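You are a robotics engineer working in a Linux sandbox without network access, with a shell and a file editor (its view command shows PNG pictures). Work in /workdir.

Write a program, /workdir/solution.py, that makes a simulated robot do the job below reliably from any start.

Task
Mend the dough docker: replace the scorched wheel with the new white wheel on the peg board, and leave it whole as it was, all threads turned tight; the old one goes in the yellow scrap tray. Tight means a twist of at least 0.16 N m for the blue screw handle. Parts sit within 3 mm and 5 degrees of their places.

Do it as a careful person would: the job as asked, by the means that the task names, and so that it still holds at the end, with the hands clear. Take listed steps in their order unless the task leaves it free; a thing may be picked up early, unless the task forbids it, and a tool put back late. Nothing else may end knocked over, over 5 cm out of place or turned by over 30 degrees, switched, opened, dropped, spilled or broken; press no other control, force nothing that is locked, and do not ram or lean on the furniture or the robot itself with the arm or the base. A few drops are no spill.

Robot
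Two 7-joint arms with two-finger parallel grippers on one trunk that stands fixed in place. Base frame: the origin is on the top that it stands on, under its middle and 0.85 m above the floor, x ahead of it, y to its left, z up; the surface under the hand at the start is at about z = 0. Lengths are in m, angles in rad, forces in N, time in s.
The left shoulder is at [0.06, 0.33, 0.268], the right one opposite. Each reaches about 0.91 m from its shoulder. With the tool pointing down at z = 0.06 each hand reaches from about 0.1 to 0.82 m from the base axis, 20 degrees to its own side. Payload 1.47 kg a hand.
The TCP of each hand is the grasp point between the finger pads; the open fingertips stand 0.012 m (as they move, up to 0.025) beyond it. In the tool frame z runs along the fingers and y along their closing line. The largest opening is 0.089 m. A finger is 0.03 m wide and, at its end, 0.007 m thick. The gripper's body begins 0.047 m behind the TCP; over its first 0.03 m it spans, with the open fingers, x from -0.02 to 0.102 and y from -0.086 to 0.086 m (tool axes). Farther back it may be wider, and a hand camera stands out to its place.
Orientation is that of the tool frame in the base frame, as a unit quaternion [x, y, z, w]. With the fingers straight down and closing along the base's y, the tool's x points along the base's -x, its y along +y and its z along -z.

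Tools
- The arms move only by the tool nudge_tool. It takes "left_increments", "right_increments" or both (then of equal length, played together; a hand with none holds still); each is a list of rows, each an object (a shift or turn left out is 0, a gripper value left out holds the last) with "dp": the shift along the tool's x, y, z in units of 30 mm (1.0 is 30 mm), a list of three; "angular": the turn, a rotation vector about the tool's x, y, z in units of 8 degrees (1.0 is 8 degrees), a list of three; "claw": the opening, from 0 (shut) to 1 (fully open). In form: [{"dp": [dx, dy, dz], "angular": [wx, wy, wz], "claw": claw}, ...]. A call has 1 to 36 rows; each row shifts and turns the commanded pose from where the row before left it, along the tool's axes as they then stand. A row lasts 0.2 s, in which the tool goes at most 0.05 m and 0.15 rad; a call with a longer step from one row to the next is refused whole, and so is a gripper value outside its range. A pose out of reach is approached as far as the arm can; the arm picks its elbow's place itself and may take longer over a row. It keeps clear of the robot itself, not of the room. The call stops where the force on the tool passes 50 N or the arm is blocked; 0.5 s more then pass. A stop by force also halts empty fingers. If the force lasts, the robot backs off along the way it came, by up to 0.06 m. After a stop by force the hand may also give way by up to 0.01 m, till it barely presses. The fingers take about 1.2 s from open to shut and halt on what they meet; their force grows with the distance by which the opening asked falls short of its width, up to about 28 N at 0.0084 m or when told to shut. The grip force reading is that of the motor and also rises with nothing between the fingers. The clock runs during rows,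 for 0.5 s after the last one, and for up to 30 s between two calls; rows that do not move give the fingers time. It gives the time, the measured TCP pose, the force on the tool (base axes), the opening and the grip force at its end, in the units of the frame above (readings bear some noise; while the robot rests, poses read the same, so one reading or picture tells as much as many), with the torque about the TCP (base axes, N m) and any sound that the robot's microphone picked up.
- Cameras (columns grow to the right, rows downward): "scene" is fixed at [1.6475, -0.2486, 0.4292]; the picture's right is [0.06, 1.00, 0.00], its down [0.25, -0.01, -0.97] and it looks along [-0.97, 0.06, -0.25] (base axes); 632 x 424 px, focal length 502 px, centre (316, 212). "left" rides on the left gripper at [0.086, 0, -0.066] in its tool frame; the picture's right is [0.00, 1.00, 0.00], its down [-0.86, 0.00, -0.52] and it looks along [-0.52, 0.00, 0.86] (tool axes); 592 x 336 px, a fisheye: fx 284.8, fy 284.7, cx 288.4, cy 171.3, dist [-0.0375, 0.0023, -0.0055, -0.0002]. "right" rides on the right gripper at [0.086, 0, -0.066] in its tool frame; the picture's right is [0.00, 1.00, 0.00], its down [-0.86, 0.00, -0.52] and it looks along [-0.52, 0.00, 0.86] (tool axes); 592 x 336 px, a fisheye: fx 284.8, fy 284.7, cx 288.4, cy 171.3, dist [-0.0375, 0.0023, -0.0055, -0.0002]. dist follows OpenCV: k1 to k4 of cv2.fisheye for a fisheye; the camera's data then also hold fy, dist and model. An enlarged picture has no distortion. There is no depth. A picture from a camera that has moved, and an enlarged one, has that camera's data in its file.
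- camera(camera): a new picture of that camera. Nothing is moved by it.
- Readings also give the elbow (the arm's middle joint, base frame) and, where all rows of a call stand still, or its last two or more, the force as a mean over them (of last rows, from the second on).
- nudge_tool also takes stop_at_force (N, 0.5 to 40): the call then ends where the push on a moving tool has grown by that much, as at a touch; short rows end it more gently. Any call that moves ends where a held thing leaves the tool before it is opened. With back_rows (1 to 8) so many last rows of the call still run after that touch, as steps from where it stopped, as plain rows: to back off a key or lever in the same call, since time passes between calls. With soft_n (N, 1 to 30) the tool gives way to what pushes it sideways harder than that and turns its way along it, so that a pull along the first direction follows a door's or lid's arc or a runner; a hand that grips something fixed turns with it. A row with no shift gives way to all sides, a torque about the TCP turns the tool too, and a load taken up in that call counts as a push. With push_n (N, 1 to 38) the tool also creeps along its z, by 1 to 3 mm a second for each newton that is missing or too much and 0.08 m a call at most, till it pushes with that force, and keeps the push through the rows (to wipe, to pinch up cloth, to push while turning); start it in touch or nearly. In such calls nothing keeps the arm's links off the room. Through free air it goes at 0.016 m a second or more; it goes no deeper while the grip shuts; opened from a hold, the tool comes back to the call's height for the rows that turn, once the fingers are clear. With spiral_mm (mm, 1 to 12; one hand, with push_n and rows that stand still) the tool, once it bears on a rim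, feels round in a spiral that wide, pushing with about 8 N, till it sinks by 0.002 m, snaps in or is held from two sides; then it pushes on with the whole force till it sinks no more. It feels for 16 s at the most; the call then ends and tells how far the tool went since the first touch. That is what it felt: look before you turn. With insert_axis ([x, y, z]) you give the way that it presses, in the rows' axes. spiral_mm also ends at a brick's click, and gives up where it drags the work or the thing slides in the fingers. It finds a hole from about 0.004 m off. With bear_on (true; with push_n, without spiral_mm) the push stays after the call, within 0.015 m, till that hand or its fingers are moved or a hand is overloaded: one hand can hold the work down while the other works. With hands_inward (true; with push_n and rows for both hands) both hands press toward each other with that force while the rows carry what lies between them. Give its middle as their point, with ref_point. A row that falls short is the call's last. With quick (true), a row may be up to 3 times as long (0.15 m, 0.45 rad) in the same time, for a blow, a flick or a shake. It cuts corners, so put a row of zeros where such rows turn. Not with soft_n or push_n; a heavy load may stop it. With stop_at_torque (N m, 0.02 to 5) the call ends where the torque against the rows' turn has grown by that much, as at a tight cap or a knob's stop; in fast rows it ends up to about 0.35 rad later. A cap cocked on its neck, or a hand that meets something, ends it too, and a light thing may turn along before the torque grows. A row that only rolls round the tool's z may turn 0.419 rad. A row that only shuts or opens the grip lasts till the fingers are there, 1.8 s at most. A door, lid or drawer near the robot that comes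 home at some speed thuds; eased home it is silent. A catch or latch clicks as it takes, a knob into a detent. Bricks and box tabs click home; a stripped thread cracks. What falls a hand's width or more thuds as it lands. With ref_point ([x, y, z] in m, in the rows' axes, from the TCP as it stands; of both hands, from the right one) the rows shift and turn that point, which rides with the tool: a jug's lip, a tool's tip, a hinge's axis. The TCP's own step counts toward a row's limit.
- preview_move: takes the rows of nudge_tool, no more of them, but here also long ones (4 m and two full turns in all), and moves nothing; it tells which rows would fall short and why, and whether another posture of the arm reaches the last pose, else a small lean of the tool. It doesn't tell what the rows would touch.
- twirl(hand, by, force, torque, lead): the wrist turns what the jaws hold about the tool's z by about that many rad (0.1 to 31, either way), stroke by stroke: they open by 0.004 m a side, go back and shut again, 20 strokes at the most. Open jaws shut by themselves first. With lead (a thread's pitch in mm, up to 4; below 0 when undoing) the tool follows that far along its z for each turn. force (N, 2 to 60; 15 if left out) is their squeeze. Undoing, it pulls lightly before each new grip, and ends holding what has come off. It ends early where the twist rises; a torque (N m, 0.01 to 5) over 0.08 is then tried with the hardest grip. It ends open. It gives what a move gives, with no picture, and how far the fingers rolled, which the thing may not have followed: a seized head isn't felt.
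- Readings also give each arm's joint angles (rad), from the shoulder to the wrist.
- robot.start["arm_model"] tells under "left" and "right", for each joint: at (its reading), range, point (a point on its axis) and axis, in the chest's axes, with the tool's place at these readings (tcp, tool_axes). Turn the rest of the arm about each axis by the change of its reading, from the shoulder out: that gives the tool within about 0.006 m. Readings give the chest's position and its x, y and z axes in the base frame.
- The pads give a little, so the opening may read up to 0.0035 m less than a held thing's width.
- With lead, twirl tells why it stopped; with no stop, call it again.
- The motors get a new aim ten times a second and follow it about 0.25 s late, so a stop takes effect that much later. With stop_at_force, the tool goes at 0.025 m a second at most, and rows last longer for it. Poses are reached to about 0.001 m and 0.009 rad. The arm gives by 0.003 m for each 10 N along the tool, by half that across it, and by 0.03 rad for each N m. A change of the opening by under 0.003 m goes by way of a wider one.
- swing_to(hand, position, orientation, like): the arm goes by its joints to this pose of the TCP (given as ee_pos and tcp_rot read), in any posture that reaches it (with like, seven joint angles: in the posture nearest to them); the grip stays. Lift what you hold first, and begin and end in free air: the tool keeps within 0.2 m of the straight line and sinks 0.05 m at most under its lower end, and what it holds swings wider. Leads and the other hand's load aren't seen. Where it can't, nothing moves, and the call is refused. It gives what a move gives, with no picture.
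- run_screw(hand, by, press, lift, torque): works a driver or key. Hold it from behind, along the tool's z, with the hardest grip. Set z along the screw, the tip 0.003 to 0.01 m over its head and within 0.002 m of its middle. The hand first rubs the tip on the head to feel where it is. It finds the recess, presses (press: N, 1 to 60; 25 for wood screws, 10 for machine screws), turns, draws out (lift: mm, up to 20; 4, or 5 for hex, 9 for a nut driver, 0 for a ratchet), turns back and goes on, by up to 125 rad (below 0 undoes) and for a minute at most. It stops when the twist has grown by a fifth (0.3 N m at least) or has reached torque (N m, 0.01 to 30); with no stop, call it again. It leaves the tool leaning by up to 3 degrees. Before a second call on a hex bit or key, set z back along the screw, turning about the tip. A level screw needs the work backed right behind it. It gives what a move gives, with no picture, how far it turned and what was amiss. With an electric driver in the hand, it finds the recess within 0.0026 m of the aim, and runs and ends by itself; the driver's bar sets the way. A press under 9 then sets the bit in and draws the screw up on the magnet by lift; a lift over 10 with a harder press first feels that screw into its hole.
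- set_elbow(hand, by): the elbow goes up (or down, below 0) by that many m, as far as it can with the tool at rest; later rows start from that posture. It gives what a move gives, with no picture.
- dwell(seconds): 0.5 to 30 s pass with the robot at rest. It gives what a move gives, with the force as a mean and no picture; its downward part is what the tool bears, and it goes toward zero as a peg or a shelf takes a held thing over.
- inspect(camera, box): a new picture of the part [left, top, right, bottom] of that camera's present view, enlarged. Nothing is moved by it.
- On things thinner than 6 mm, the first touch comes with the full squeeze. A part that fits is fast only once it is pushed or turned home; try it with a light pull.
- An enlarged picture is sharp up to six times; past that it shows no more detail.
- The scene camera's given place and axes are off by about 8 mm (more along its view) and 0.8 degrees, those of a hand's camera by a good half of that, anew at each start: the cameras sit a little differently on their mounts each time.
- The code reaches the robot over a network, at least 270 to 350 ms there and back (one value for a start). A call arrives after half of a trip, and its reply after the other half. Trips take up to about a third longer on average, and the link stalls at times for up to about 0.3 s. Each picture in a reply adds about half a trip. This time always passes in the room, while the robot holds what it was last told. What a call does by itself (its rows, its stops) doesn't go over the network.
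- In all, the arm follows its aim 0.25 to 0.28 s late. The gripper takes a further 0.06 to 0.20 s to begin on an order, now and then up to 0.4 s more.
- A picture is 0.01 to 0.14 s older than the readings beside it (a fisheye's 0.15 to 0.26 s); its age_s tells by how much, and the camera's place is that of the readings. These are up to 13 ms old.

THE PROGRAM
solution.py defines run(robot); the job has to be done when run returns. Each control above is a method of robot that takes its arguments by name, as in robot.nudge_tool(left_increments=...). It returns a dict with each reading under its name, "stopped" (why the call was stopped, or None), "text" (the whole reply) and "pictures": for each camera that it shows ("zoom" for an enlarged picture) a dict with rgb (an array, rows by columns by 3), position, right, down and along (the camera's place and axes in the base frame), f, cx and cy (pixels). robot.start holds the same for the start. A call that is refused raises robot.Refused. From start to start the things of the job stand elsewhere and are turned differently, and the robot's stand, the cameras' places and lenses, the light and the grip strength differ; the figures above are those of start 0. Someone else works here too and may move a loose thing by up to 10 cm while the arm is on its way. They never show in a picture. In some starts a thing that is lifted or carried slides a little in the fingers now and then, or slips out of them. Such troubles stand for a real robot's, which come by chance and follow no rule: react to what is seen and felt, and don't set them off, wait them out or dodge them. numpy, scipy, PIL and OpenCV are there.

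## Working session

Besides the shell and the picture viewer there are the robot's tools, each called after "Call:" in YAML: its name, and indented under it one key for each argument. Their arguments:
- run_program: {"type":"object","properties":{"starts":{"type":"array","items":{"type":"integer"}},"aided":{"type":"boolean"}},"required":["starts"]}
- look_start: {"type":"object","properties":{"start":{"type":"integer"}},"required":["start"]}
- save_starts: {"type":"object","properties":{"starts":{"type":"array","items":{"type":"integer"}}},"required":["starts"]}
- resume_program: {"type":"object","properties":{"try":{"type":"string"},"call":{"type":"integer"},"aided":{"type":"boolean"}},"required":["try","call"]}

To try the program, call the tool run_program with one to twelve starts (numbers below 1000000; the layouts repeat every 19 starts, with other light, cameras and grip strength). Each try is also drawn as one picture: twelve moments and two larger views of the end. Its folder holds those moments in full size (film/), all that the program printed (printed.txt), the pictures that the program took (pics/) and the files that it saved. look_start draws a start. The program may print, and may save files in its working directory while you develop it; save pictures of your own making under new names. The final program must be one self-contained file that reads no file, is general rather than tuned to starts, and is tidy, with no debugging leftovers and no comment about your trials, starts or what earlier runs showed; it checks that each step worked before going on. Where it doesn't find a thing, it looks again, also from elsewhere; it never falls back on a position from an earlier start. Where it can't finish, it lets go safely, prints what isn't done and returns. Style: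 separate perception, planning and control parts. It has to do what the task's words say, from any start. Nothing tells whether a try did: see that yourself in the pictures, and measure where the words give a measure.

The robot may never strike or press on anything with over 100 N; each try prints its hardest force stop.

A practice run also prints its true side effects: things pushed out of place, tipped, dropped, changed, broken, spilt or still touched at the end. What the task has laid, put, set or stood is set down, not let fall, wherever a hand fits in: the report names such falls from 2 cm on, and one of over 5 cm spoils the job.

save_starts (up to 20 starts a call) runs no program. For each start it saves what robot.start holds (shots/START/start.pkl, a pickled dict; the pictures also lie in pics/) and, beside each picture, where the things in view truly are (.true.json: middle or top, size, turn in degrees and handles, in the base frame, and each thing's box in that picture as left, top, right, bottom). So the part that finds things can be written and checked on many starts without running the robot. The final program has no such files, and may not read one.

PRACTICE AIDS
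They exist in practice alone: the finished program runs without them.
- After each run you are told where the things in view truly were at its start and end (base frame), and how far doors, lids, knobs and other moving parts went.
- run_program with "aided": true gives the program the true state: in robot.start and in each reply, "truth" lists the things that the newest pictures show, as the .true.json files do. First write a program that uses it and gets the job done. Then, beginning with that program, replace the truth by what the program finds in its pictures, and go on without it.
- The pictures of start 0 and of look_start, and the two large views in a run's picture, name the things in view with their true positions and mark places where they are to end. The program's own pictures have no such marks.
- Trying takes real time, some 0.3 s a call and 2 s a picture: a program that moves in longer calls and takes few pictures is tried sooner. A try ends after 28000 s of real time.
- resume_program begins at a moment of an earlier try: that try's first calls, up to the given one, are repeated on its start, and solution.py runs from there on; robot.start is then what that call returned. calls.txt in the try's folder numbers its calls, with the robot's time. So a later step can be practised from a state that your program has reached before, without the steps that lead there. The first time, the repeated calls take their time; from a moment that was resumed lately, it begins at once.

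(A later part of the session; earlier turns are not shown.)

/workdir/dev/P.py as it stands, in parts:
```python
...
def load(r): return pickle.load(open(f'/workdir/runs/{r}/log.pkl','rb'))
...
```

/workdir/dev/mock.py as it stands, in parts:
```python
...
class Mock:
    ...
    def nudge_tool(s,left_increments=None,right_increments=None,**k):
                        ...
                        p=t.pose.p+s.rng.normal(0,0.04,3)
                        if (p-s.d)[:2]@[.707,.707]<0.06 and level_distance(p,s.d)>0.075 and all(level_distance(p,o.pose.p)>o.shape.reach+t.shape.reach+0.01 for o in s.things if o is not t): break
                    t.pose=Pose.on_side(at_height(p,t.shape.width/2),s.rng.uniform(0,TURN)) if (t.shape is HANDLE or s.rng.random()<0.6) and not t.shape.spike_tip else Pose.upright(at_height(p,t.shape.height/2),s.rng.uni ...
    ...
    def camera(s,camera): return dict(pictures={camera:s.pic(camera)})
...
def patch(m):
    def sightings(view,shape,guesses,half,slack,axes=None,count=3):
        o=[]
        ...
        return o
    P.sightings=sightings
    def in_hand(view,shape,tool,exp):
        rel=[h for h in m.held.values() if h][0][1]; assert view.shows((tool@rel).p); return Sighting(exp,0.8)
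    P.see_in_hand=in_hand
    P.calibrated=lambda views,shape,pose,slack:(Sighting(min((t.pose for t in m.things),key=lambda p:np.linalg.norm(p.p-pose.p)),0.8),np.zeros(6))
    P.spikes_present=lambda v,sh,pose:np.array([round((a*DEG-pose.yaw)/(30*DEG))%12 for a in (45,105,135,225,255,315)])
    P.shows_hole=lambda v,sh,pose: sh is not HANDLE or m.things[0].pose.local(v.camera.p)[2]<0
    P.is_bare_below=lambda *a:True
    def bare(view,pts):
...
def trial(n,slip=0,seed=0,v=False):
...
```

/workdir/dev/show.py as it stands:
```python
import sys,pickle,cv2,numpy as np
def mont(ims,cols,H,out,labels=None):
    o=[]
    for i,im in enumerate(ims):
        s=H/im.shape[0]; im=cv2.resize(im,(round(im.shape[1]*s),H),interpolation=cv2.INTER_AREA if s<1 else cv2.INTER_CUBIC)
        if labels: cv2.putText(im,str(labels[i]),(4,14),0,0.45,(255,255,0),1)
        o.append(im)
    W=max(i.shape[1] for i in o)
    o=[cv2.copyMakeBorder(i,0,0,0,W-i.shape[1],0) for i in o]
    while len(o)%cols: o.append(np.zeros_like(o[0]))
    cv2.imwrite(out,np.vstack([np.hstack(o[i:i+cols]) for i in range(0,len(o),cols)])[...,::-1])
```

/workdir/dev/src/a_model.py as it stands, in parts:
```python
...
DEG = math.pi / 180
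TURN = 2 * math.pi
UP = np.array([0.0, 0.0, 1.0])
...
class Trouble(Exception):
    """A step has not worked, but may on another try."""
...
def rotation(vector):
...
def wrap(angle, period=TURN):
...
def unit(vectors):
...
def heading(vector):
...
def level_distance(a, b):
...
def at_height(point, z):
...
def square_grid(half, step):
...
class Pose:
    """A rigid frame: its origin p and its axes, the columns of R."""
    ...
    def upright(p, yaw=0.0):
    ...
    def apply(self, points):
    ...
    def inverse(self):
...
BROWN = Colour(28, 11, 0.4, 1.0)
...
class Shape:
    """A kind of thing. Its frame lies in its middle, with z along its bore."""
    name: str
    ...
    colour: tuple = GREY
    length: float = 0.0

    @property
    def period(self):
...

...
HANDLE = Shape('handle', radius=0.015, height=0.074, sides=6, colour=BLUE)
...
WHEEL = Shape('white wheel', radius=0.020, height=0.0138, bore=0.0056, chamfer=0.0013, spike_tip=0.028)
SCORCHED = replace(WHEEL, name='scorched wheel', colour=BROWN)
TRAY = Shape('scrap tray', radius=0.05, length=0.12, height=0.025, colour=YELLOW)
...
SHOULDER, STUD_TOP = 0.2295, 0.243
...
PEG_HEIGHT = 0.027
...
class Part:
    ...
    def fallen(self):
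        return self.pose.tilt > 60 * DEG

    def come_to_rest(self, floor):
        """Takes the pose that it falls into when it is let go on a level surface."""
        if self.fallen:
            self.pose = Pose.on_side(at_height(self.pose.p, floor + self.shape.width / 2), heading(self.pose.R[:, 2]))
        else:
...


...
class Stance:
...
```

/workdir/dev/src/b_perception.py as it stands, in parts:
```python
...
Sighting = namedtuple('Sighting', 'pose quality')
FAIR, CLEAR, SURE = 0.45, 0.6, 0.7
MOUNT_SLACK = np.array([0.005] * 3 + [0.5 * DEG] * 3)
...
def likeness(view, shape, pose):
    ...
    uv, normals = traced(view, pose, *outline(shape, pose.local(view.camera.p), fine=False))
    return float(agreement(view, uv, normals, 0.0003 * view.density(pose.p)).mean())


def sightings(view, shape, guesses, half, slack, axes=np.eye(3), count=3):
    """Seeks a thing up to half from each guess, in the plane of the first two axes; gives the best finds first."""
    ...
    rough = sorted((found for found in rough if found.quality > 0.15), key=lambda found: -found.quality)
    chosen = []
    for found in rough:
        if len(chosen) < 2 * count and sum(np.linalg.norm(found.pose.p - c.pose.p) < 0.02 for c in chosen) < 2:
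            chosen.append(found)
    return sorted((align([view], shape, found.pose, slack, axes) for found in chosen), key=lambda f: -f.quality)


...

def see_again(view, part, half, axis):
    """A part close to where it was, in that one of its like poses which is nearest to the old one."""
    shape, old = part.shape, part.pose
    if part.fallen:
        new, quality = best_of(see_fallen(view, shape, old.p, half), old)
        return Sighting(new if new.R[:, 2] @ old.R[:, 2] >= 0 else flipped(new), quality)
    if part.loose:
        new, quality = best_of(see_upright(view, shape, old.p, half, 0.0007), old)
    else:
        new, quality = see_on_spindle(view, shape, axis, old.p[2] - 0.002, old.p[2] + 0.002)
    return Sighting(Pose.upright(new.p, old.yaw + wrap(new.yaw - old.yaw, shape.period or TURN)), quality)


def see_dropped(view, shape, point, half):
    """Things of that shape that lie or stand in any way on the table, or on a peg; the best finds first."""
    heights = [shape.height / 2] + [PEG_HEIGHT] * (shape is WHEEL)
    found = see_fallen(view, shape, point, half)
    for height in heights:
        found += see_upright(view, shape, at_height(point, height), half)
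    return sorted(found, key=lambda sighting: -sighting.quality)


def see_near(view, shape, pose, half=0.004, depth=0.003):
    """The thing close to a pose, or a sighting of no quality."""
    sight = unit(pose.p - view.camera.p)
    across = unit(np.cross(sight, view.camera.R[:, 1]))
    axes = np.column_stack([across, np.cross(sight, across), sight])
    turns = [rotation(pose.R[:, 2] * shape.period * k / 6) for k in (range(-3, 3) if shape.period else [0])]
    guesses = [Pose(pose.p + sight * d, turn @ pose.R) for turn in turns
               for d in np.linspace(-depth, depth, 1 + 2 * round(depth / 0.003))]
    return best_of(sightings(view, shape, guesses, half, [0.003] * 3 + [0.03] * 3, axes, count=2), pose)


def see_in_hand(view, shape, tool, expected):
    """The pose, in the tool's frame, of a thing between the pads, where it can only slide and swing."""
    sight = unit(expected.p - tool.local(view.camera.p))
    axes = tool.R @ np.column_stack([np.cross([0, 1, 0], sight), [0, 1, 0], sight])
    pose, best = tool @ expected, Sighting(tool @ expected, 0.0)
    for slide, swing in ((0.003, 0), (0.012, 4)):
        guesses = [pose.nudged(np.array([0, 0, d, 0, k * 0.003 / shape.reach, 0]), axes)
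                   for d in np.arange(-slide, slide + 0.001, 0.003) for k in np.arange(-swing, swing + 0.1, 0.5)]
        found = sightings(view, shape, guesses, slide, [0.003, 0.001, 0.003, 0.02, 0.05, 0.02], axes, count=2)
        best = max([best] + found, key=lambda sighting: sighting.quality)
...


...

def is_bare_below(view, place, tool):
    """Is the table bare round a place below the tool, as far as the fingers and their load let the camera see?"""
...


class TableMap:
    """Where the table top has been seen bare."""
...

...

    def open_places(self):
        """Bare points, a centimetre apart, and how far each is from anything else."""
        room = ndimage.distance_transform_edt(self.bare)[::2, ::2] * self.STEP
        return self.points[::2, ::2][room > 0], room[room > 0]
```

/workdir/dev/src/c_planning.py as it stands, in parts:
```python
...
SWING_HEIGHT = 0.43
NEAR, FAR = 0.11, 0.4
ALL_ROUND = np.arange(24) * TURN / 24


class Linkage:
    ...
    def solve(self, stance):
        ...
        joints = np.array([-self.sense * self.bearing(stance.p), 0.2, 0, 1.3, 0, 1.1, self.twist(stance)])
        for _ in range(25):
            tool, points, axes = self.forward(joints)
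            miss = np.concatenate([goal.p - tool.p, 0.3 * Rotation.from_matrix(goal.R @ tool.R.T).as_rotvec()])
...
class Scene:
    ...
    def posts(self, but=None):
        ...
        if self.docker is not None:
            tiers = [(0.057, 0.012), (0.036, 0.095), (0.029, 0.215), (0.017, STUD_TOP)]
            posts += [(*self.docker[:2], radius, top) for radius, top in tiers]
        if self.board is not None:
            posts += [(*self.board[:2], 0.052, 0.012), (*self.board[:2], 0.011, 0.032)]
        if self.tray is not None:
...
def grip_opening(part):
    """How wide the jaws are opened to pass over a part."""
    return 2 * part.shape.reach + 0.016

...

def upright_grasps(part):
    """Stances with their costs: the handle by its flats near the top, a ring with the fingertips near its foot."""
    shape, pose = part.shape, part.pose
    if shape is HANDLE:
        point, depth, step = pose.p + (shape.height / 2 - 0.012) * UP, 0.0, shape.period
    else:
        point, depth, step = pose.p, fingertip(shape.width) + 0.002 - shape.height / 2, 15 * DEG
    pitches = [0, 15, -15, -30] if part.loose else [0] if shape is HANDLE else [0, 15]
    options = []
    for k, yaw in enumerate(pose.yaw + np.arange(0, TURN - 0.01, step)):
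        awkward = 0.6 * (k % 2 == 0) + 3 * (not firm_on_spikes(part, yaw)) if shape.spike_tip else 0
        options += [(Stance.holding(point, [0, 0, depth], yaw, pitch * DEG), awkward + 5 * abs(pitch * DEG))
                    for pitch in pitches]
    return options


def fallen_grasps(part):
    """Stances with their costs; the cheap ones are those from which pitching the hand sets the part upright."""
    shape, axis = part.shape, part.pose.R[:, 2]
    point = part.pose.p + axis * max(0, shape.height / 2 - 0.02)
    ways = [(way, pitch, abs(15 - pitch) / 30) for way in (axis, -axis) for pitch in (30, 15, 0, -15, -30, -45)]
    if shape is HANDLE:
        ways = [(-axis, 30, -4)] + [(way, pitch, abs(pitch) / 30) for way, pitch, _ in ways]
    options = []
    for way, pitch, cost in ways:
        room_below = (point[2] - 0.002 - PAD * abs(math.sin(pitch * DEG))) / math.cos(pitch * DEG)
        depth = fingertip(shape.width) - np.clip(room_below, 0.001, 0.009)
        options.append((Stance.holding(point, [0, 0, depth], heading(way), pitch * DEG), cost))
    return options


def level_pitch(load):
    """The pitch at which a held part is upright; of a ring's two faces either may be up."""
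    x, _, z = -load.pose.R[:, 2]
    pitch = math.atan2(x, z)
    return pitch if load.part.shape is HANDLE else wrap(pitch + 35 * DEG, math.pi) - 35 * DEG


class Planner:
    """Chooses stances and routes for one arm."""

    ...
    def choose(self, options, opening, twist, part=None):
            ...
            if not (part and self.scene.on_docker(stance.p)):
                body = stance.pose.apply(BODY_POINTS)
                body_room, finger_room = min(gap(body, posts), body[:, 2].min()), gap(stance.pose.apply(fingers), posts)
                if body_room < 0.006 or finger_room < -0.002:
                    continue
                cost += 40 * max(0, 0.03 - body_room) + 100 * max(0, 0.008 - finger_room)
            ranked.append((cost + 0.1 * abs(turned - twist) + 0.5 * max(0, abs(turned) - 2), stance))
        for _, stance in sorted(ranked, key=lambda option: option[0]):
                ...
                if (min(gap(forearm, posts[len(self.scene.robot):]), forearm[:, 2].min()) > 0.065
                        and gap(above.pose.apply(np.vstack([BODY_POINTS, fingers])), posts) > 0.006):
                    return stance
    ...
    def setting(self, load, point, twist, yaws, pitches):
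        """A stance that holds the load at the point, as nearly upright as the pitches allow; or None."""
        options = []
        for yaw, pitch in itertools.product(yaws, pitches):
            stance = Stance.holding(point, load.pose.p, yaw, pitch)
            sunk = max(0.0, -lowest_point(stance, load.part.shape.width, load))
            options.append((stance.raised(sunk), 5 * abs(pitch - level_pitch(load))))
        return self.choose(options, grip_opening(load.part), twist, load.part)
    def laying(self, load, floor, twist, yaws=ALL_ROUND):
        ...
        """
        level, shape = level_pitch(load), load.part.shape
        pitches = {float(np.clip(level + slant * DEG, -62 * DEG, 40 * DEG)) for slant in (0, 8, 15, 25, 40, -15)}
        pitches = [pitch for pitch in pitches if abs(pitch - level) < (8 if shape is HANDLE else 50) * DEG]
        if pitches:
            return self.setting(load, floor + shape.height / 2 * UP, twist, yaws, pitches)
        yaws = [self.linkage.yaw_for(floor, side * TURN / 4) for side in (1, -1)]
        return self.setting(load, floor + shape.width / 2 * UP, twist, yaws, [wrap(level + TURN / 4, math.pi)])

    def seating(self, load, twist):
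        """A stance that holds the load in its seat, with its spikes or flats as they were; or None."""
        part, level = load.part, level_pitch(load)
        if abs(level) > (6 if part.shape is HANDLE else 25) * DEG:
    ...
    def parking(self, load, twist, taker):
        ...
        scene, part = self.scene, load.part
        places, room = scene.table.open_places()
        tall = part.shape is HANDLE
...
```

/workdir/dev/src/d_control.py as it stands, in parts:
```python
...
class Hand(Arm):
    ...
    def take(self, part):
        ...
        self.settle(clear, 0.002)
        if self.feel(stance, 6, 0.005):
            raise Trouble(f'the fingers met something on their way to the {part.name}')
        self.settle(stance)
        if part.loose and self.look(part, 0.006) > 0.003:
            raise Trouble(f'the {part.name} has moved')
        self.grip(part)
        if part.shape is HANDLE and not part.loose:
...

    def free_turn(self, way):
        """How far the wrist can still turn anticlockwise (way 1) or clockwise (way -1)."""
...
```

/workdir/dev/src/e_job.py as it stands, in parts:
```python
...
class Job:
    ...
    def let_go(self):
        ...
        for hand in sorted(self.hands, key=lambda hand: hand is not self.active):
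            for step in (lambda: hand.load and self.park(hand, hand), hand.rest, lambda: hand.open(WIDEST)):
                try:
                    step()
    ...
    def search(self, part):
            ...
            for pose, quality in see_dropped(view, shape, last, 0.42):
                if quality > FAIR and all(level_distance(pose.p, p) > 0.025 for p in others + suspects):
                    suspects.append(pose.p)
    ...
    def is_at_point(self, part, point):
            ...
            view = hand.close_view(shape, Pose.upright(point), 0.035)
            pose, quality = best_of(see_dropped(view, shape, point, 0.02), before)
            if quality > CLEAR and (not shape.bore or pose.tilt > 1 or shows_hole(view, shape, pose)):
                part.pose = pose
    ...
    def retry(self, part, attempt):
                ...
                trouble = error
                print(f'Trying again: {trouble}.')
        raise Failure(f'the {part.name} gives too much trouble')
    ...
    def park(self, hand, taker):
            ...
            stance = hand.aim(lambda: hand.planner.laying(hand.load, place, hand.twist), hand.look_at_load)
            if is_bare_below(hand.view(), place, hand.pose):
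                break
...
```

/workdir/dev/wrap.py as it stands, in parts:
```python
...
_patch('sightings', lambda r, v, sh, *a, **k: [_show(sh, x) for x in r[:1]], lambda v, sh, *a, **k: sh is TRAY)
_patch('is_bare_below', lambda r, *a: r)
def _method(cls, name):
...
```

View /workdir/tmp/a.png

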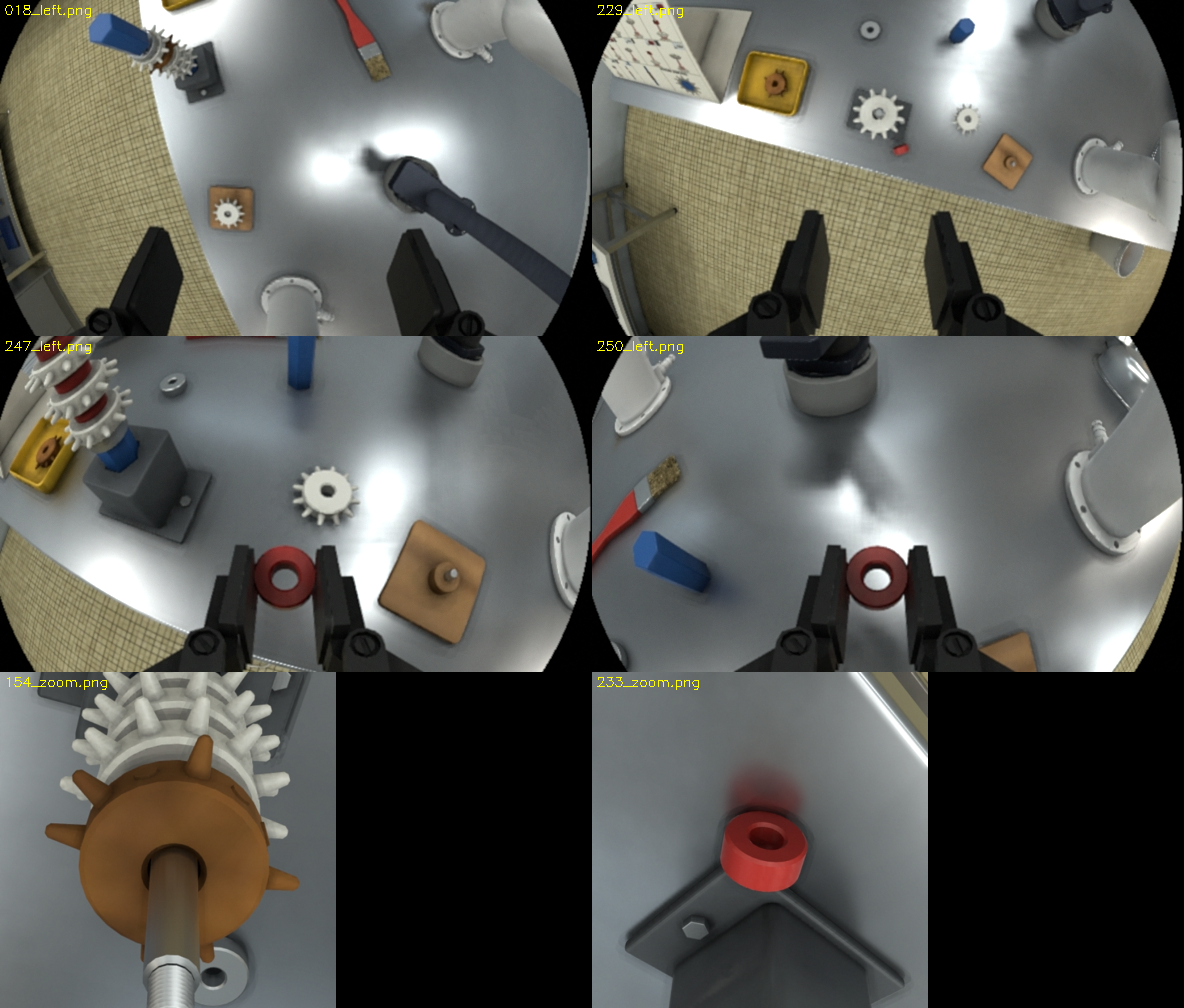

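```bash
cd /workdir; cat > tmp/geo.py <<'E'
import sys; sys.path.insert(0,'/workdir/dev')
from P import *
import json
def pic(run,name):
    d=json.load(open(f'/workdir/runs/{run}/pics/{name}.json')); d['rgb']=cv2.imread(f'/workdir/runs/{run}/pics/{name}.png')[...,::-1].copy(); return d
def cam_error(run,which=0):
    l=[x for x in open(f'/workdir/runs/{run}/log.txt') if 'calibrated' in x and 'q 0.00' not in x][which].split('cam')[1].split()
    return np.array([float(x) for x in l])*([1e-3]*3+[DEG]*3)
def ortho(v,c,z,half=0.08,n=400,yaw=135*DEG):
    g=np.linspace(-half,half,n); X,Y=np.meshgrid(g,g); pts=Pose.upright(at_height(c,z),yaw).apply(np.stack([X,-Y,0*X],-1))
    im=np.clip(sample(v.rgb,v.pixels(pts))*1.6,0,255).astype(np.uint8)
    for k in range(0,n,int(n*0.01/2/half)): im[k,::4]=(0,255,0); im[::4,k]=(0,255,0)
    return im
if __name__=='__main__':
    r='010_start26'; e=cam_error(r); v=View(pic(r,'247_left'),e); v2=View(pic(r,'229_left'),e)
    mont([ortho(v,[.431,.021],0.005),ortho(v,[.431,.021],0.06),ortho(v,[.26,.209],0.008,yaw=118*DEG),ortho(v2,[.431,.021],0.005),ortho(v2,[.431,.021],0.0,0.16),ortho(v2,[.26,.209],0.008,yaw=118*DEG)],3,400,'/workdir/tmp/a.png')
E
python3 tmp/geo.py
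```

```text
(no output)
```

View /workdir/tmp/a.png

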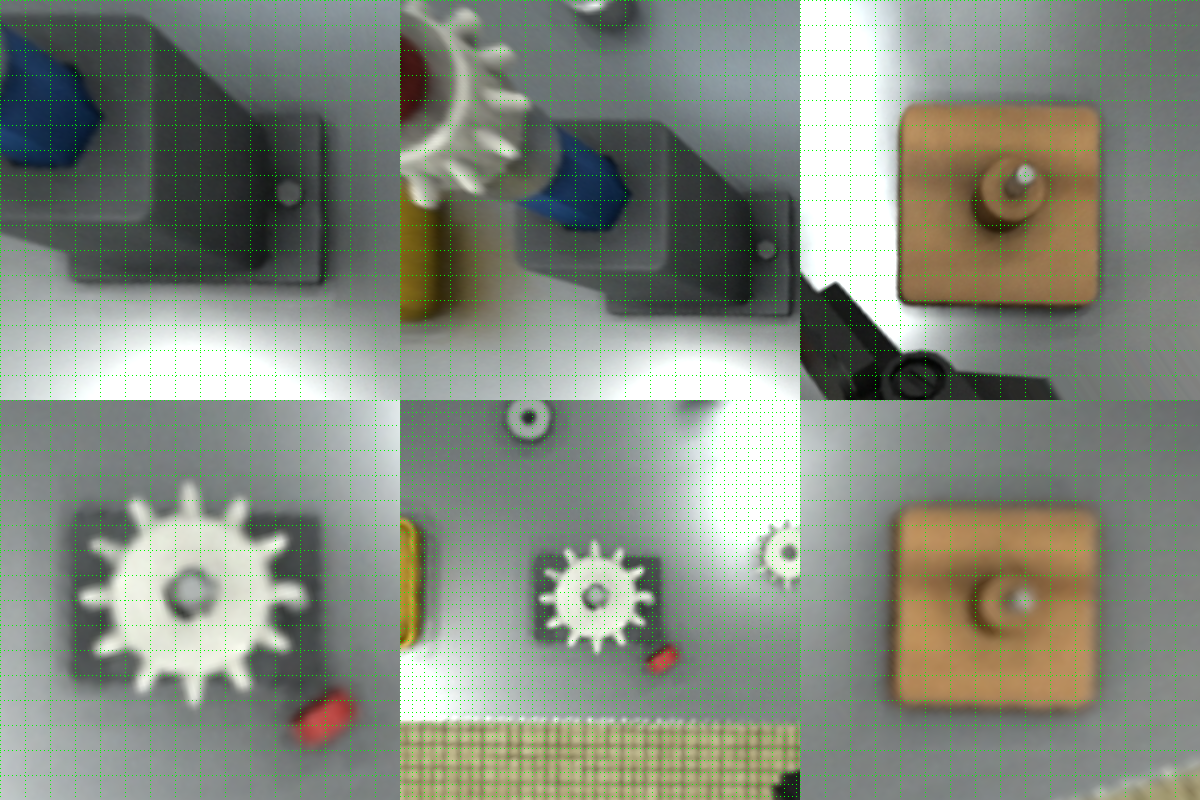

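```bash
cd /workdir; cp -r dev/src tmp/src_010; cat > tmp/ed.py <<'E'
def edit(p,*pairs):
    p='/workdir/dev/'+p; s=open(p).read()
    for a,b in zip(pairs[::2],pairs[1::2]):
        assert s.count(a)==1,(s.count(a),a[:80]); s=s.replace(a,b)
    open(p,'w').write(s)
def between(p,a,b,new):
    p='/workdir/dev/'+p; s=open(p).read(); assert s.count(a)==1,(s.count(a),a); i=s.index(a); j=s.index(b,i+1) if b else len(s); open(p,'w').write(s[:i]+new+s[j:])
E
cd tmp; python3 - <<'E'
from ed import *
edit('src/a_model.py',
"    length: float = 0.0\n","    length: float = 0.0\n    intact: float = 1.0\n",
"colour=BROWN)","colour=BROWN, intact=0.7)",
'"""A kind of thing. Its frame lies in its middle, with z along its bore."""','"""A kind of thing. Its frame lies in its middle, with z along its bore; intact is the share left of its outline."""',
"        return self.pose.tilt > 60 * DEG\n","        return self.pose.tilt > 8 * DEG\n",
"""        if self.fallen:
            self.pose = Pose.on_side""","""        if self.pose.tilt > 60 * DEG:
            self.pose = Pose.on_side""")
edit('src/b_perception.py',
"FAIR, CLEAR, SURE = 0.45, 0.6, 0.7","FAINT, FAIR, CLEAR, SURE = 0.33, 0.45, 0.6, 0.7",
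"0.0003 * view.density(pose.p)).mean())","0.0003 * view.density(pose.p)).mean()) / shape.intact",
"""    chosen = []
    for found in rough:
        if len(chosen) < 2 * count and sum(np.linalg.norm(found.pose.p - c.pose.p) < 0.02 for c in chosen) < 2:
            chosen.append(found)
""","""    chosen = []
    for found in rough:
        if len(chosen) < places * tries and sum(np.linalg.norm(found.pose.p - c.pose.p) < 0.02 for c in chosen) < tries:
            chosen.append(found)
""",
"slack, axes=np.eye(3), count=3):","slack, axes=np.eye(3), places=3, tries=2):",
"0.02, 0.05, 0.02], axes, count=2)","0.02, 0.05, 0.02], axes, places=2)")
between('src/b_perception.py','def see_again','def see_in_hand','''def see_again(view, part, half, axis):
    """A part close to where it was, in that one of its like poses which is nearest to the old one."""
    shape, old = part.shape, part.pose
    if part.fallen:
        return see_near(view, shape, old, half, 0.0)
    if part.loose:
        new, quality = best_of(see_upright(view, shape, old.p, half, 0.0007), old)
    else:
        new, quality = see_on_spindle(view, shape, axis, old.p[2] - 0.002, old.p[2] + 0.002)
    return Sighting(Pose.upright(new.p, old.yaw + wrap(new.yaw - old.yaw, shape.period or TURN)), quality)


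def see_dropped(view, shape, point, half):
    """Things of that shape that lie or stand on the table, or on a peg; the best finds first."""
    found = [] if shape.spike_tip else see_fallen(view, shape, point, half)
    for height in [shape.height / 2] + [PEG_HEIGHT] * (shape is WHEEL):
        found += see_upright(view, shape, at_height(point, height), half)
    return sorted(found, key=lambda sighting: -sighting.quality)


def sight_axes(view, point):
    """Two axes across the line of sight to the point, and that line."""
    sight = unit(point - view.camera.p)
    across = unit(np.cross(sight, view.camera.R[:, 1]))
    return np.column_stack([across, np.cross(sight, across), sight])


def see_near(view, shape, pose, half=0.004, depth=0.003):
    """The thing close to a pose, or a sighting of no quality."""
    axes = sight_axes(view, pose.p)
    turns = [rotation(pose.R[:, 2] * shape.period * k / 6) for k in (range(-3, 3) if shape.period else [0])]
    guesses = [Pose(pose.p + axes[:, 2] * d, turn @ pose.R) for turn in turns
               for d in np.linspace(-depth, depth, 1 + 2 * round(depth / 0.003))]
    return best_of(sightings(view, shape, guesses, half, [0.003] * 3 + [0.03] * 3, axes, places=2), pose)


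def attitudes(shape, step):
    """Turns of a thing, about a step apart, in which it may have come to rest."""
    tilts = np.arange(TURN / 4, 55 * DEG, -step) if shape is HANDLE else np.linspace(0, TURN / 4, round(1 + 1.6 / step))
    spins = np.arange(0, shape.period or 0.1, max(step, 0.0035 / shape.reach))
    return [rotation(way * UP) @ rotation([0, tilt, 0]) @ rotation(spin * UP) for tilt in tilts for spin in spins
            for way in np.linspace(0, TURN, math.ceil(0.01 + TURN * math.sin(tilt) / step), endpoint=False)]


def see_any_way(view, shape, point, half):
    """A thing in a close view, be it flat, on its side, leaning or on top of something low."""
    plain = best_of(see_dropped(view, shape, point, half), Pose.upright(point))
    axes = sight_axes(view, point)
    places = [point + axes[:, 2] * (z - point[2]) / axes[2, 2] for z in (0.011, 0.019, 0.027)]
    guesses = [Pose(p, turn) for turn in attitudes(shape, 0.13 if shape is HANDLE else 0.22) for p in places]
    odd = best_of(sightings(view, shape, guesses, half, [0.004] * 3 + [0.1] * 3, axes, places=1, tries=8), plain.pose)
    return odd if odd.quality > plain.quality + 0.08 else plain


''')
between('src/b_perception.py','def is_bare_below','class TableMap','''def is_bare_round(view, place, screens):
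    """Is the table bare round a place, as far as the camera sees past the screens, each given by its corners?"""
    hidden = np.zeros(view.rgb.shape[:2], np.uint8)
    for corners in screens:
        cv2.fillConvexPoly(hidden, cv2.convexHull(np.int32(view.pixels(corners))), 1)
    points = place + square_grid(0.035, 0.005)
    points = points[view.shows(points)]
    column, row = np.rint(view.pixels(points)).astype(int).T
    seen = ~ndimage.binary_dilation(hidden, iterations=8)[row, column]
    return np.count_nonzero(seen & ~looks_bare(view, points)) < 8 + 0.1 * np.count_nonzero(seen)


''')
between('src/b_perception.py','    def open_places',None,'''    def open_places(self):
        """Bare points a centimetre apart, how far each is from anything else, and how far from the table's edge."""
        table = np.zeros(self.bare.shape, np.uint8)
        if self.bare.any():
            cv2.fillConvexPoly(table, cv2.convexHull(cv2.findNonZero(np.uint8(self.bare))), 1)
        room, inland = (ndimage.distance_transform_edt(area)[::2, ::2] * self.STEP for area in (self.bare, table))
        return self.points[::2, ::2][room > 0], room[room > 0], inland[room > 0]
''')
edit('src/c_planning.py',
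"tiers = [(0.057, 0.012), (0.036, 0.095), (0.029, 0.215), (0.017, STUD_TOP)]","tiers = [(0.058, 0.006), (0.036, 0.067), (0.029, 0.215), (0.017, STUD_TOP)]",
"(*self.board[:2], 0.052, 0.012), (*self.board[:2], 0.011, 0.032)]","(*self.board[:2], 0.052, 0.008), (*self.board[:2], 0.012, 0.036)]",
"2 * part.shape.reach + 0.016","2 * part.shape.reach + 0.013")
between('src/c_planning.py','def upright_grasps','class Planner','''def upright_grasps(part):
    """Stances with their costs: the handle by its flats near the top, a ring with the fingertips near its foot."""
    shape, pose = part.shape, part.pose
    pitches = [0, 15, -15, 28, -28] if part.loose else [0] if shape is HANDLE else [0, 15]
    options = []
    for pitch in np.radians(pitches):
        if shape is HANDLE:
            point, in_tool = pose.p + (shape.height / 2 - 0.012) * UP, np.zeros(3)
        else:
            aside = part.loose * np.clip(0.02 * pitch, -0.008, 0.008)
            lowest = shape.height / 2 - 0.002 - part.loose * (PAD - abs(aside)) * abs(math.sin(pitch))
            point, in_tool = pose.p, np.array([aside, 0, fingertip(shape.width) - lowest / math.cos(pitch)])
        for k, yaw in enumerate(pose.yaw + np.arange(0, TURN - 0.01, shape.period if shape is HANDLE else 15 * DEG)):
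            cost = 5 * abs(pitch)
            if shape.spike_tip:
                cost += 0.6 * (k % 2 == (abs(pitch) > 20 * DEG)) + 3 * (not firm_on_spikes(part, yaw))
            options.append((Stance.holding(point, in_tool, yaw, pitch), cost))
    return options


def fallen_grasps(part):
    """Stances with their costs; the cheap ones are those from which a little pitching sets the part upright."""
    shape, axis = part.shape, part.pose.R[:, 2]
    point = part.pose.p + axis * max(0, shape.height / 2 - 0.02)
    options = []
    for way, pitch in itertools.product((axis, -axis), np.radians([30, 15, 0, -15, -30, -45])):
        room_below = (point[2] - 0.002 - PAD * abs(math.sin(pitch))) / math.cos(pitch)
        depth = fingertip(shape.width) - np.clip(room_below, 0.001, 0.009)
        stance = Stance.holding(point, [0, 0, depth], heading(way), pitch)
        level = level_pitch(Load(part, stance.pose.inverse() @ part.pose))
        if shape is HANDLE:
            options.append((stance, abs(pitch) + 4 * (not LEAST_PITCH < level < 0)))
        else:
            options.append((stance, 0.5 * abs(pitch) + abs(level)))
    return options


def level_pitch(load):
    """The pitch at which a held part is upright; of a ring's two faces either may be up."""
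    x, _, z = -load.pose.R[:, 2]
    pitch = math.atan2(x, z)
    return pitch if load.part.shape is HANDLE else wrap(pitch + 12 * DEG, math.pi) - 12 * DEG


''')
edit('src/c_planning.py',
"NEAR, FAR = 0.11, 0.4\n","NEAR, FAR = 0.11, 0.4\nLEAST_PITCH = -66 * DEG\nLOW = 0.01\n",
"""                body = stance.pose.apply(BODY_POINTS)
                body_room, finger_room = min(gap(body, posts), body[:, 2].min()), gap(stance.pose.apply(fingers), posts)
                if body_room < 0.006 or finger_room < -0.002:
                    continue
                cost += 40 * max(0, 0.03 - body_room) + 100 * max(0, 0.008 - finger_room)
""","""                body, tips = stance.pose.apply(BODY_POINTS), stance.pose.apply(fingers)
                body_room = min(gap(body, posts), body[:, 2].min())
                if body_room < 0.004 or gap(tips, posts[posts[:, 3] > LOW]) < -0.003:
                    continue
                cost += 40 * max(0, 0.03 - body_room) + 100 * max(0, 0.008 - gap(tips, posts))
""",
"fingers])), posts) > 0.006):","fingers])), posts) > 0.002):",
"""        for yaw, pitch in itertools.product(yaws, pitches):
            stance""","""        for yaw, pitch in itertools.product(yaws, pitches):
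            stance""",
"5 * abs(pitch - level_pitch(load))))","5 * abs(pitch - pitches[0])))",
'"""A stance that holds the load at the point, as nearly upright as the pitches allow; or None."""','"""A stance that holds the load at the point, at the first of the pitches or one close to it; or None."""')
between('src/c_planning.py',"        level, shape = level_pitch(load), load.part.shape\n","    def seating",'''        level, shape = level_pitch(load), load.part.shape
        slant = (4 if shape is HANDLE else 45) * DEG
        liked = np.clip(np.clip(level, -28 * DEG, 28 * DEG), level - slant, level + slant)
        pitches = [pitch for pitch in liked + np.radians([0, -4, 8, -15, 15, 25])
                   if abs(pitch - level) < slant + 3 * DEG and LEAST_PITCH < pitch < 40 * DEG]
        if pitches:
            return self.setting(load, floor + shape.height / 2 * UP, twist, yaws, pitches)
        yaws = [self.linkage.yaw_for(floor, side * TURN / 4) for side in (1, -1)]
        return self.setting(load, floor + shape.width / 2 * UP, twist, yaws, [wrap(level + TURN / 4, math.pi)])

''')
between('src/c_planning.py',"        places, room = scene.table","        for _ in range(25):\n            if len(costs)",'''        places, room, inland = scene.table.open_places()
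        tall = part.shape is HANDLE
        keep_off = [(scene.docker, 0.18 if tall else 0.14), (scene.board, 0.14 if tall else 0.11), (scene.tray.p, 0.14)]
        keep_off += [(post, 0.28 if post[1] else 0.18) for post in scene.robot]
        keep_off += [(other.pose.p, 0.125 if tall or other.shape is HANDLE else 0.08)
                     for other in scene.parts if other.loose and other is not part]
        crowding = np.max([0.045 - room] + [least - level_distance(places, p) for p, least in keep_off], axis=0)
        stretch = level_distance(places, taker.shoulder) - 0.55
        costs = (level_distance(places, scene.docker) - 0.8 * np.minimum(room, 0.1) - 2 * np.minimum(inland, 0.14)
                 + 2 * np.maximum(0, stretch) + 8 * np.maximum(0, crowding) + 200 * (room < 0.03))
''')
edit('src/d_control.py',
"        if self.feel(stance, 6, 0.005):\n            raise Trouble(f'the fingers met something on their way to the {part.name}')\n        self.settle(stance)\n",
"""        if self.feel(stance, 6, 0.005):
            if self.pose.p[2] > stance.p[2] + 0.005:
                raise Trouble(f'the fingers met something on their way to the {part.name}')
            stance = stance.raised(self.pose.p[2] + 0.0005 - stance.p[2])
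        self.settle(stance)
""",
"    def free_turn(self","""    def put_down(self):
        \"\"\"Lowers the load straight down, on whatever is there, and lets go.\"\"\"
        self.feel(self.stance.raised(-self.pose.p[2]), 4, 0.005)
        self.release()

    def sees_bare_table(self, place):
        screens = np.split(finger_points(self.opening), 2) + [load_points(self.load)]
        return is_bare_round(self.view(), place, [self.pose.apply(corners) for corners in screens])

    def free_turn(self""")
edit('src/e_job.py',
"if is_bare_below(hand.view(), place, hand.pose):","if hand.sees_bare_table(place):",
"            for step in (lambda: hand.load and self.park(hand, hand), hand.rest, lambda: hand.open(WIDEST)):\n",
"""            for step in (lambda: hand.load and self.park(hand, hand), lambda: hand.load and hand.put_down(),
                         lambda: hand.load or hand.rest()):
""",
"if quality > FAIR and all(level_distance(pose.p, p)","if quality > FAINT and all(level_distance(pose.p, p)",
"pose, quality = best_of(see_dropped(view, shape, point, 0.02), before)","pose, quality = see_any_way(view, shape, point, 0.02)",
"pose.tilt > 1 or shows_hole","pose.tilt > 0.5 or shows_hole")
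edit('wrap.py',"_patch('is_bare_below'","_patch('see_any_way', lambda r, v, sh, *a: _show(sh, r))\n_patch('is_bare_round'")
edit('mock.py',"P.is_bare_below","P.is_bare_round","axes=None,count=3","axes=None,places=3,tries=2","    P.sightings=sightings\n","""    P.sightings=sightings
    def near(view,shape,pose,half=0,depth=0):
        t=[t for t in m.things if t.shape==shape and np.linalg.norm(t.pose.p-pose.p)<0.015 and view.shows(t.pose.p)]
        return Sighting(Pose(t[0].pose.p,pose.R),0.8) if t else Sighting(pose,0)
    P.see_near=near
    P.see_any_way=lambda view,shape,point,half: best_of(P.see_dropped(view,shape,point,half),Pose.upright(point))
""","level_distance(p,s.d)>0.075","level_distance(p,s.d)>0.04+t.shape.reach*(3 if t.shape is HANDLE else 1)")
E
cd ../dev; export OMP_NUM_THREADS=1; (python3 mock.py 0 15 0.03 > ../tmp/m1.txt &  python3 mock.py 15 30 0.03 > ../tmp/m2.txt; wait); cat ../tmp/m[12].txt | sed -E 's/Trying again: //g; s/sim .* short/short/' | cut -c1-420
```

```text
0 0 short 0.05 cpu 25 [('handle', [-0.09, -0.01], -97), ('collar', [-0.13, -0.01], -49), ('collar', [-0.13, -0.02], None), ('spacer', [-0.13, -0.05], -10), ('spacer', [-0.3, -0.04], -26), ('collar', [-0.13, 0.05], -107)] ['The docker is mended.']
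1 1 short 0.00 cpu 20 [('handle', [-0.14, -0.03], -76), ('scorched wheel', [0.06, -0.05], None), ('white wheel', [-0.07, 0.14], None)] ['The docker is mended.']
2 2 short 0.29 cpu 50 [('scorched wheel', [0.07, -0.04], None)] ['there is no free way for the hand.', 'there is no free way for the hand.', 'there is no free way for the hand.', 'there is no free way for the hand.', 'there is no free way for the hand.', 'there is no free way for the hand.', 'there is no free way for the hand.', 'there is no free way for the hand.', 'there is no free way for the hand.', 'Stopped: the
3 3 short 0.00 cpu 19 [('collar', [0.02, -0.08], None), ('white wheel', [-0.1, 0.04], None)] ['The docker is mended.']
4 4 short 0.13 cpu 19 [('collar', [-0.02, 0.07], -22)] ['The docker is mended.']
5 5 short 0.00 cpu 25 [('white wheel', [-0.09, 0.01], None), ('spacer', [-0.14, -0.04], None), ('white wheel', [-0.07, 0.05], None), ('white wheel', [-0.2, 0.01], None), ('collar', [-0.01, -0.11], 18), ('handle', [0.09, -0.02], 90)] ['Stopped: neither hand can grip the handle. Not done: screwing the handle tight.']
6 6 short 0.01 cpu 21 [('collar', [-0.12, 0.03], 75), ('scorched wheel', [0.06, -0.04], None)] ['The docker is mended.']
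7 7 short 0.00 cpu 21 [('handle', [-0.13, -0.05], -2), ('handle', [-0.2, -0.11], 133), ('handle', [-0.13, -0.1], -43), ('scorched wheel', [0.06, -0.28], None)] ['the handle does not come within reach.', 'The docker is mended.']
8 8 short 0.13 cpu 21 [('white wheel', [-0.09, 0.01], None), ('white wheel', [-0.09, -0.03], None), ('white wheel', [-0.09, -0.0], None)] ['The docker is mended.']
9 9 short 0.00 cpu 27 [('handle', [-0.16, -0.11], 2), ('white wheel', [-0.28, 0.08], None), ('white wheel', [-0.26, 0.09], None), ('scorched wheel', [0.02, -0.07], None), ('handle', [-0.14, -0.04], 157)] ['there is no free way for the hand.', 'The docker is mended.']
10 10 short 0.13 cpu 18 [('white wheel', [-0.13, 0.03], None)] ['The docker is mended.']
11 11 short 0.00 cpu 16 [('handle', [-0.07, -0.06], 47), ('white wheel', [-0.16, 0.13], None)] ['The docker is mended.']
12 12 short 0.13 cpu 19 [('handle', [-0.12, -0.18], 150), ('white wheel', [-0.05, -0.08], None), ('spacer', [-0.19, 0.03], -100), ('spacer', [0.08, -0.02], -62)] ['Stopped: neither hand can grip the spacer. Not done: putting the new wheel and the other rings on; screwing the handle tight.']
13 13 short 0.00 cpu 38 [('handle', [-0.13, -0.05], -67), ('scorched wheel', [0.07, -0.01], None)] ['there is no free way for the hand.', 'there is no free way for the hand.', 'there is no free way for the hand.', 'there is no free way for the hand.', 'there is no free way for the hand.', 'there is no free way for the hand.', 'there is no free way for the hand.', 'there is no free way for the hand.', 'there is no fre
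14 14 short 0.13 cpu 29 [('white wheel', [-0.05, 0.05], None), ('scorched wheel', [0.23, -0.22], None), ('white wheel', [-0.09, -0.0], None), ('spacer', [-0.19, -0.07], None), ('spacer', [0.05, 0.02], None)] ['Stopped: neither hand can grip the spacer. Not done: putting the new wheel and the other rings on; screwing the handle tight.']
15 15 short 0.00 cpu 22 [('handle', [-0.16, -0.06], -168), ('spacer', [-0.0, 0.06], -52), ('white wheel', [-0.08, -0.0], None), ('white wheel', [-0.08, 0.1], None), ('white wheel', [-0.07, 0.07], None)] ['The docker is mended.']
16 16 short 0.00 cpu 20 [('handle', [-0.07, -0.06], -110), ('spacer', [-0.1, -0.01], None), ('handle', [-0.17, -0.13], -98)] ['The docker is mended.']
17 17 short 0.00 cpu 12 [('handle', [-0.21, 0.03], -1), ('handle', [-0.18, 0.13], -156), ('white wheel', [-0.04, -0.11], None), ('spacer', [-0.02, -0.05], 106)] ['Stopped: neither hand can grip the spacer. Not done: taking off the parts above the scorched wheel; putting the scorched wheel in the tray; putting the new wheel and the other rings on; screwing the handle tight.']
18 18 short 0.02 cpu 28 [('handle', [-0.13, -0.06], -130), ('collar', [-0.03, 0.05], None), ('collar', [-0.05, 0.03], None), ('collar', [-0.08, -0.15], 30), ('collar', [-0.09, -0.09], -120), ('scorched wheel', [0.04, -0.23], None)] ['The docker is mended.']
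0 19 short 0.02 cpu 28 [('scorched wheel', [-0.0, -0.11], None), ('collar', [-0.11, -0.0], 29), ('handle', [-0.12, 0.01], 57), ('handle', [-0.08, -0.04], 117), ('handle', [-0.16, -0.08], -43), ('handle', [-0.18, -0.06], -117)] ['The docker is mended.']
1 20 short 0.08 cpu 20 [('collar', [-0.09, 0.02], None), ('scorched wheel', [0.06, -0.25], None), ('spacer', [-0.13, 0.0], -5), ('spacer', [-0.24, -0.05], None)] ['The docker is mended.']
2 21 short 0.17 cpu 36 [('collar', [-0.24, 0.01], None), ('white wheel', [-0.16, 0.15], None), ('white wheel', [-0.23, 0.11], None), ('spacer', [-0.27, 0.02], None), ('scorched wheel', [-0.1, -0.08], None), ('scorched wheel', [0.0, -0.2], None), ('scorched wheel', [-0.01, -0.2], None), ('scorched wheel', [0.22, -0.23], None), ('spacer', [-0.26, 0.05], -105), ('spacer', [0.05, 0.02], -99)] ['Stopped: neither hand can 
3 22 short 0.00 cpu 19 [('white wheel', [-0.28, 0.06], None), ('handle', [-0.13, -0.13], 168)] ['The docker is mended.']
4 23 short 0.31 cpu 30 [('collar', [-0.07, 0.06], None), ('handle', [-0.08, -0.07], -62), ('handle', [-0.12, -0.07], -99), ('handle', [-0.15, -0.13], 35), ('handle', [-0.14, -0.1], -96), ('handle', [-0.04, -0.12], -74)] ['The docker is mended.']
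5 24 short 0.00 cpu 12 [] ['The docker is mended.']
6 25 short 0.00 cpu 21 [('handle', [-0.1, -0.17], 70), ('white wheel', [-0.19, 0.16], None), ('white wheel', [-0.21, 0.14], None), ('white wheel', [-0.12, 0.02], None)] ['The docker is mended.']
7 26 short 0.00 cpu 31 [('scorched wheel', [0.09, -0.04], None), ('scorched wheel', [0.02, -0.11], None), ('scorched wheel', [0.09, -0.3], None), ('spacer', [-0.19, 0.03], -46), ('collar', [-0.18, 0.14], 177), ('collar', [-0.17, 0.02], None), ('handle', [-0.1, -0.05], 50), ('handle', [-0.12, -0.06], 177)] ['The docker is mended.']
8 27 short 0.20 cpu 30 [('handle', [-0.1, 0.07], 145), ('collar', [-0.15, -0.09], -40), ('collar', [-0.13, -0.06], -52), ('white wheel', [-0.1, -0.02], None), ('white wheel', [-0.18, -0.1], None), ('scorched wheel', [0.03, -0.1], None), ('handle', [-0.09, 0.1], -78)] ['the left hand finds no steady aim.', 'The docker is mended.']
9 28 short 0.00 cpu 14 [('collar', [-0.04, -0.16], None)] ['The docker is mended.']
10 29 short 0.13 cpu 28 [('handle', [-0.1, -0.04], 86), ('collar', [-0.08, 0.02], 98), ('white wheel', [-0.08, 0.03], None)] ['The docker is mended.']
```

```bash
cd /workdir/dev; export OMP_NUM_THREADS=1; cat > ../tmp/dbg.py <<'E'
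import sys; sys.path.insert(0,'/workdir/dev')
import P, mock
from P import *
S=lambda s: f'{np.round(s.p,3)} y{s.yaw/DEG:.0f} p{s.pitch/DEG:.0f}'
r0=P.Planner.route; n=[0]
def route(self,start,goal,opening,load):
    try: return r0(self,start,goal,opening,load)
    except P.Trouble:
        n[0]+=1
        if n[0]<4:
            posts=self.scene.posts(but=load and load.part); hand=np.vstack([BODY_POINTS, finger_points(opening)] + ([load_points(load)] if load else []))
            print('ROUTE',self.linkage.shoulder[1],S(start),'->',S(goal),'room',gap(start.pose.apply(hand),posts),gap(goal.pose.apply(hand),posts),'reach',[self.in_reach(start.raised(z-start.p[2])) for z in (start.p[2],.16,.23,.3,.36,.42)],'docker',self.scene.docker)
        raise
P.Planner.route=route
for k in sys.argv[1:]: n[0]=0; mock.trial(int(k)%19,0.03,int(k))
E
python3 ../tmp/dbg.py 2 13 9 | cut -c1-330
```

```text
2 2 sim 295 calls 116 pics 28 swings 9 short 0.29 cpu 44 [('scorched wheel', [0.07, -0.04], None)] ['ROUTE -0.3299 [ 0.484 -0.012  0.43 ] y-53 p0 -> [0.673 0.015 0.102] y-238 p15 room 0.18674128549587682 0.012680205050360657 reach [True, True, True, True, True, True] docker [0.60811202 0.05656856 0.2665    ]', 'Trying again: the
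13 13 sim 326 calls 128 pics 35 swings 10 short 0.00 cpu 37 [('handle', [-0.13, -0.05], -67), ('scorched wheel', [0.07, -0.01], None)] ['ROUTE -0.3299 [ 0.484 -0.012  0.43 ] y-53 p0 -> [ 0.609 -0.029  0.102] y-188 p15 room 0.16827805818282704 0.014097329489917081 reach [True, True, True, True, True, True] docker [ 0.53740132 -0.
9 9 sim 725 calls 275 pics 90 swings 12 short 0.00 cpu 25 [('handle', [-0.16, -0.11], 2), ('white wheel', [-0.28, 0.08], None), ('white wheel', [-0.26, 0.09], None), ('scorched wheel', [0.02, -0.07], None), ('handle', [-0.14, -0.04], 157)] ['ROUTE 0.32980000000000004 [ 0.276 -0.058  0.43 ] y29 p0 -> [ 0.276 -0.058  0.141] y210 p
```

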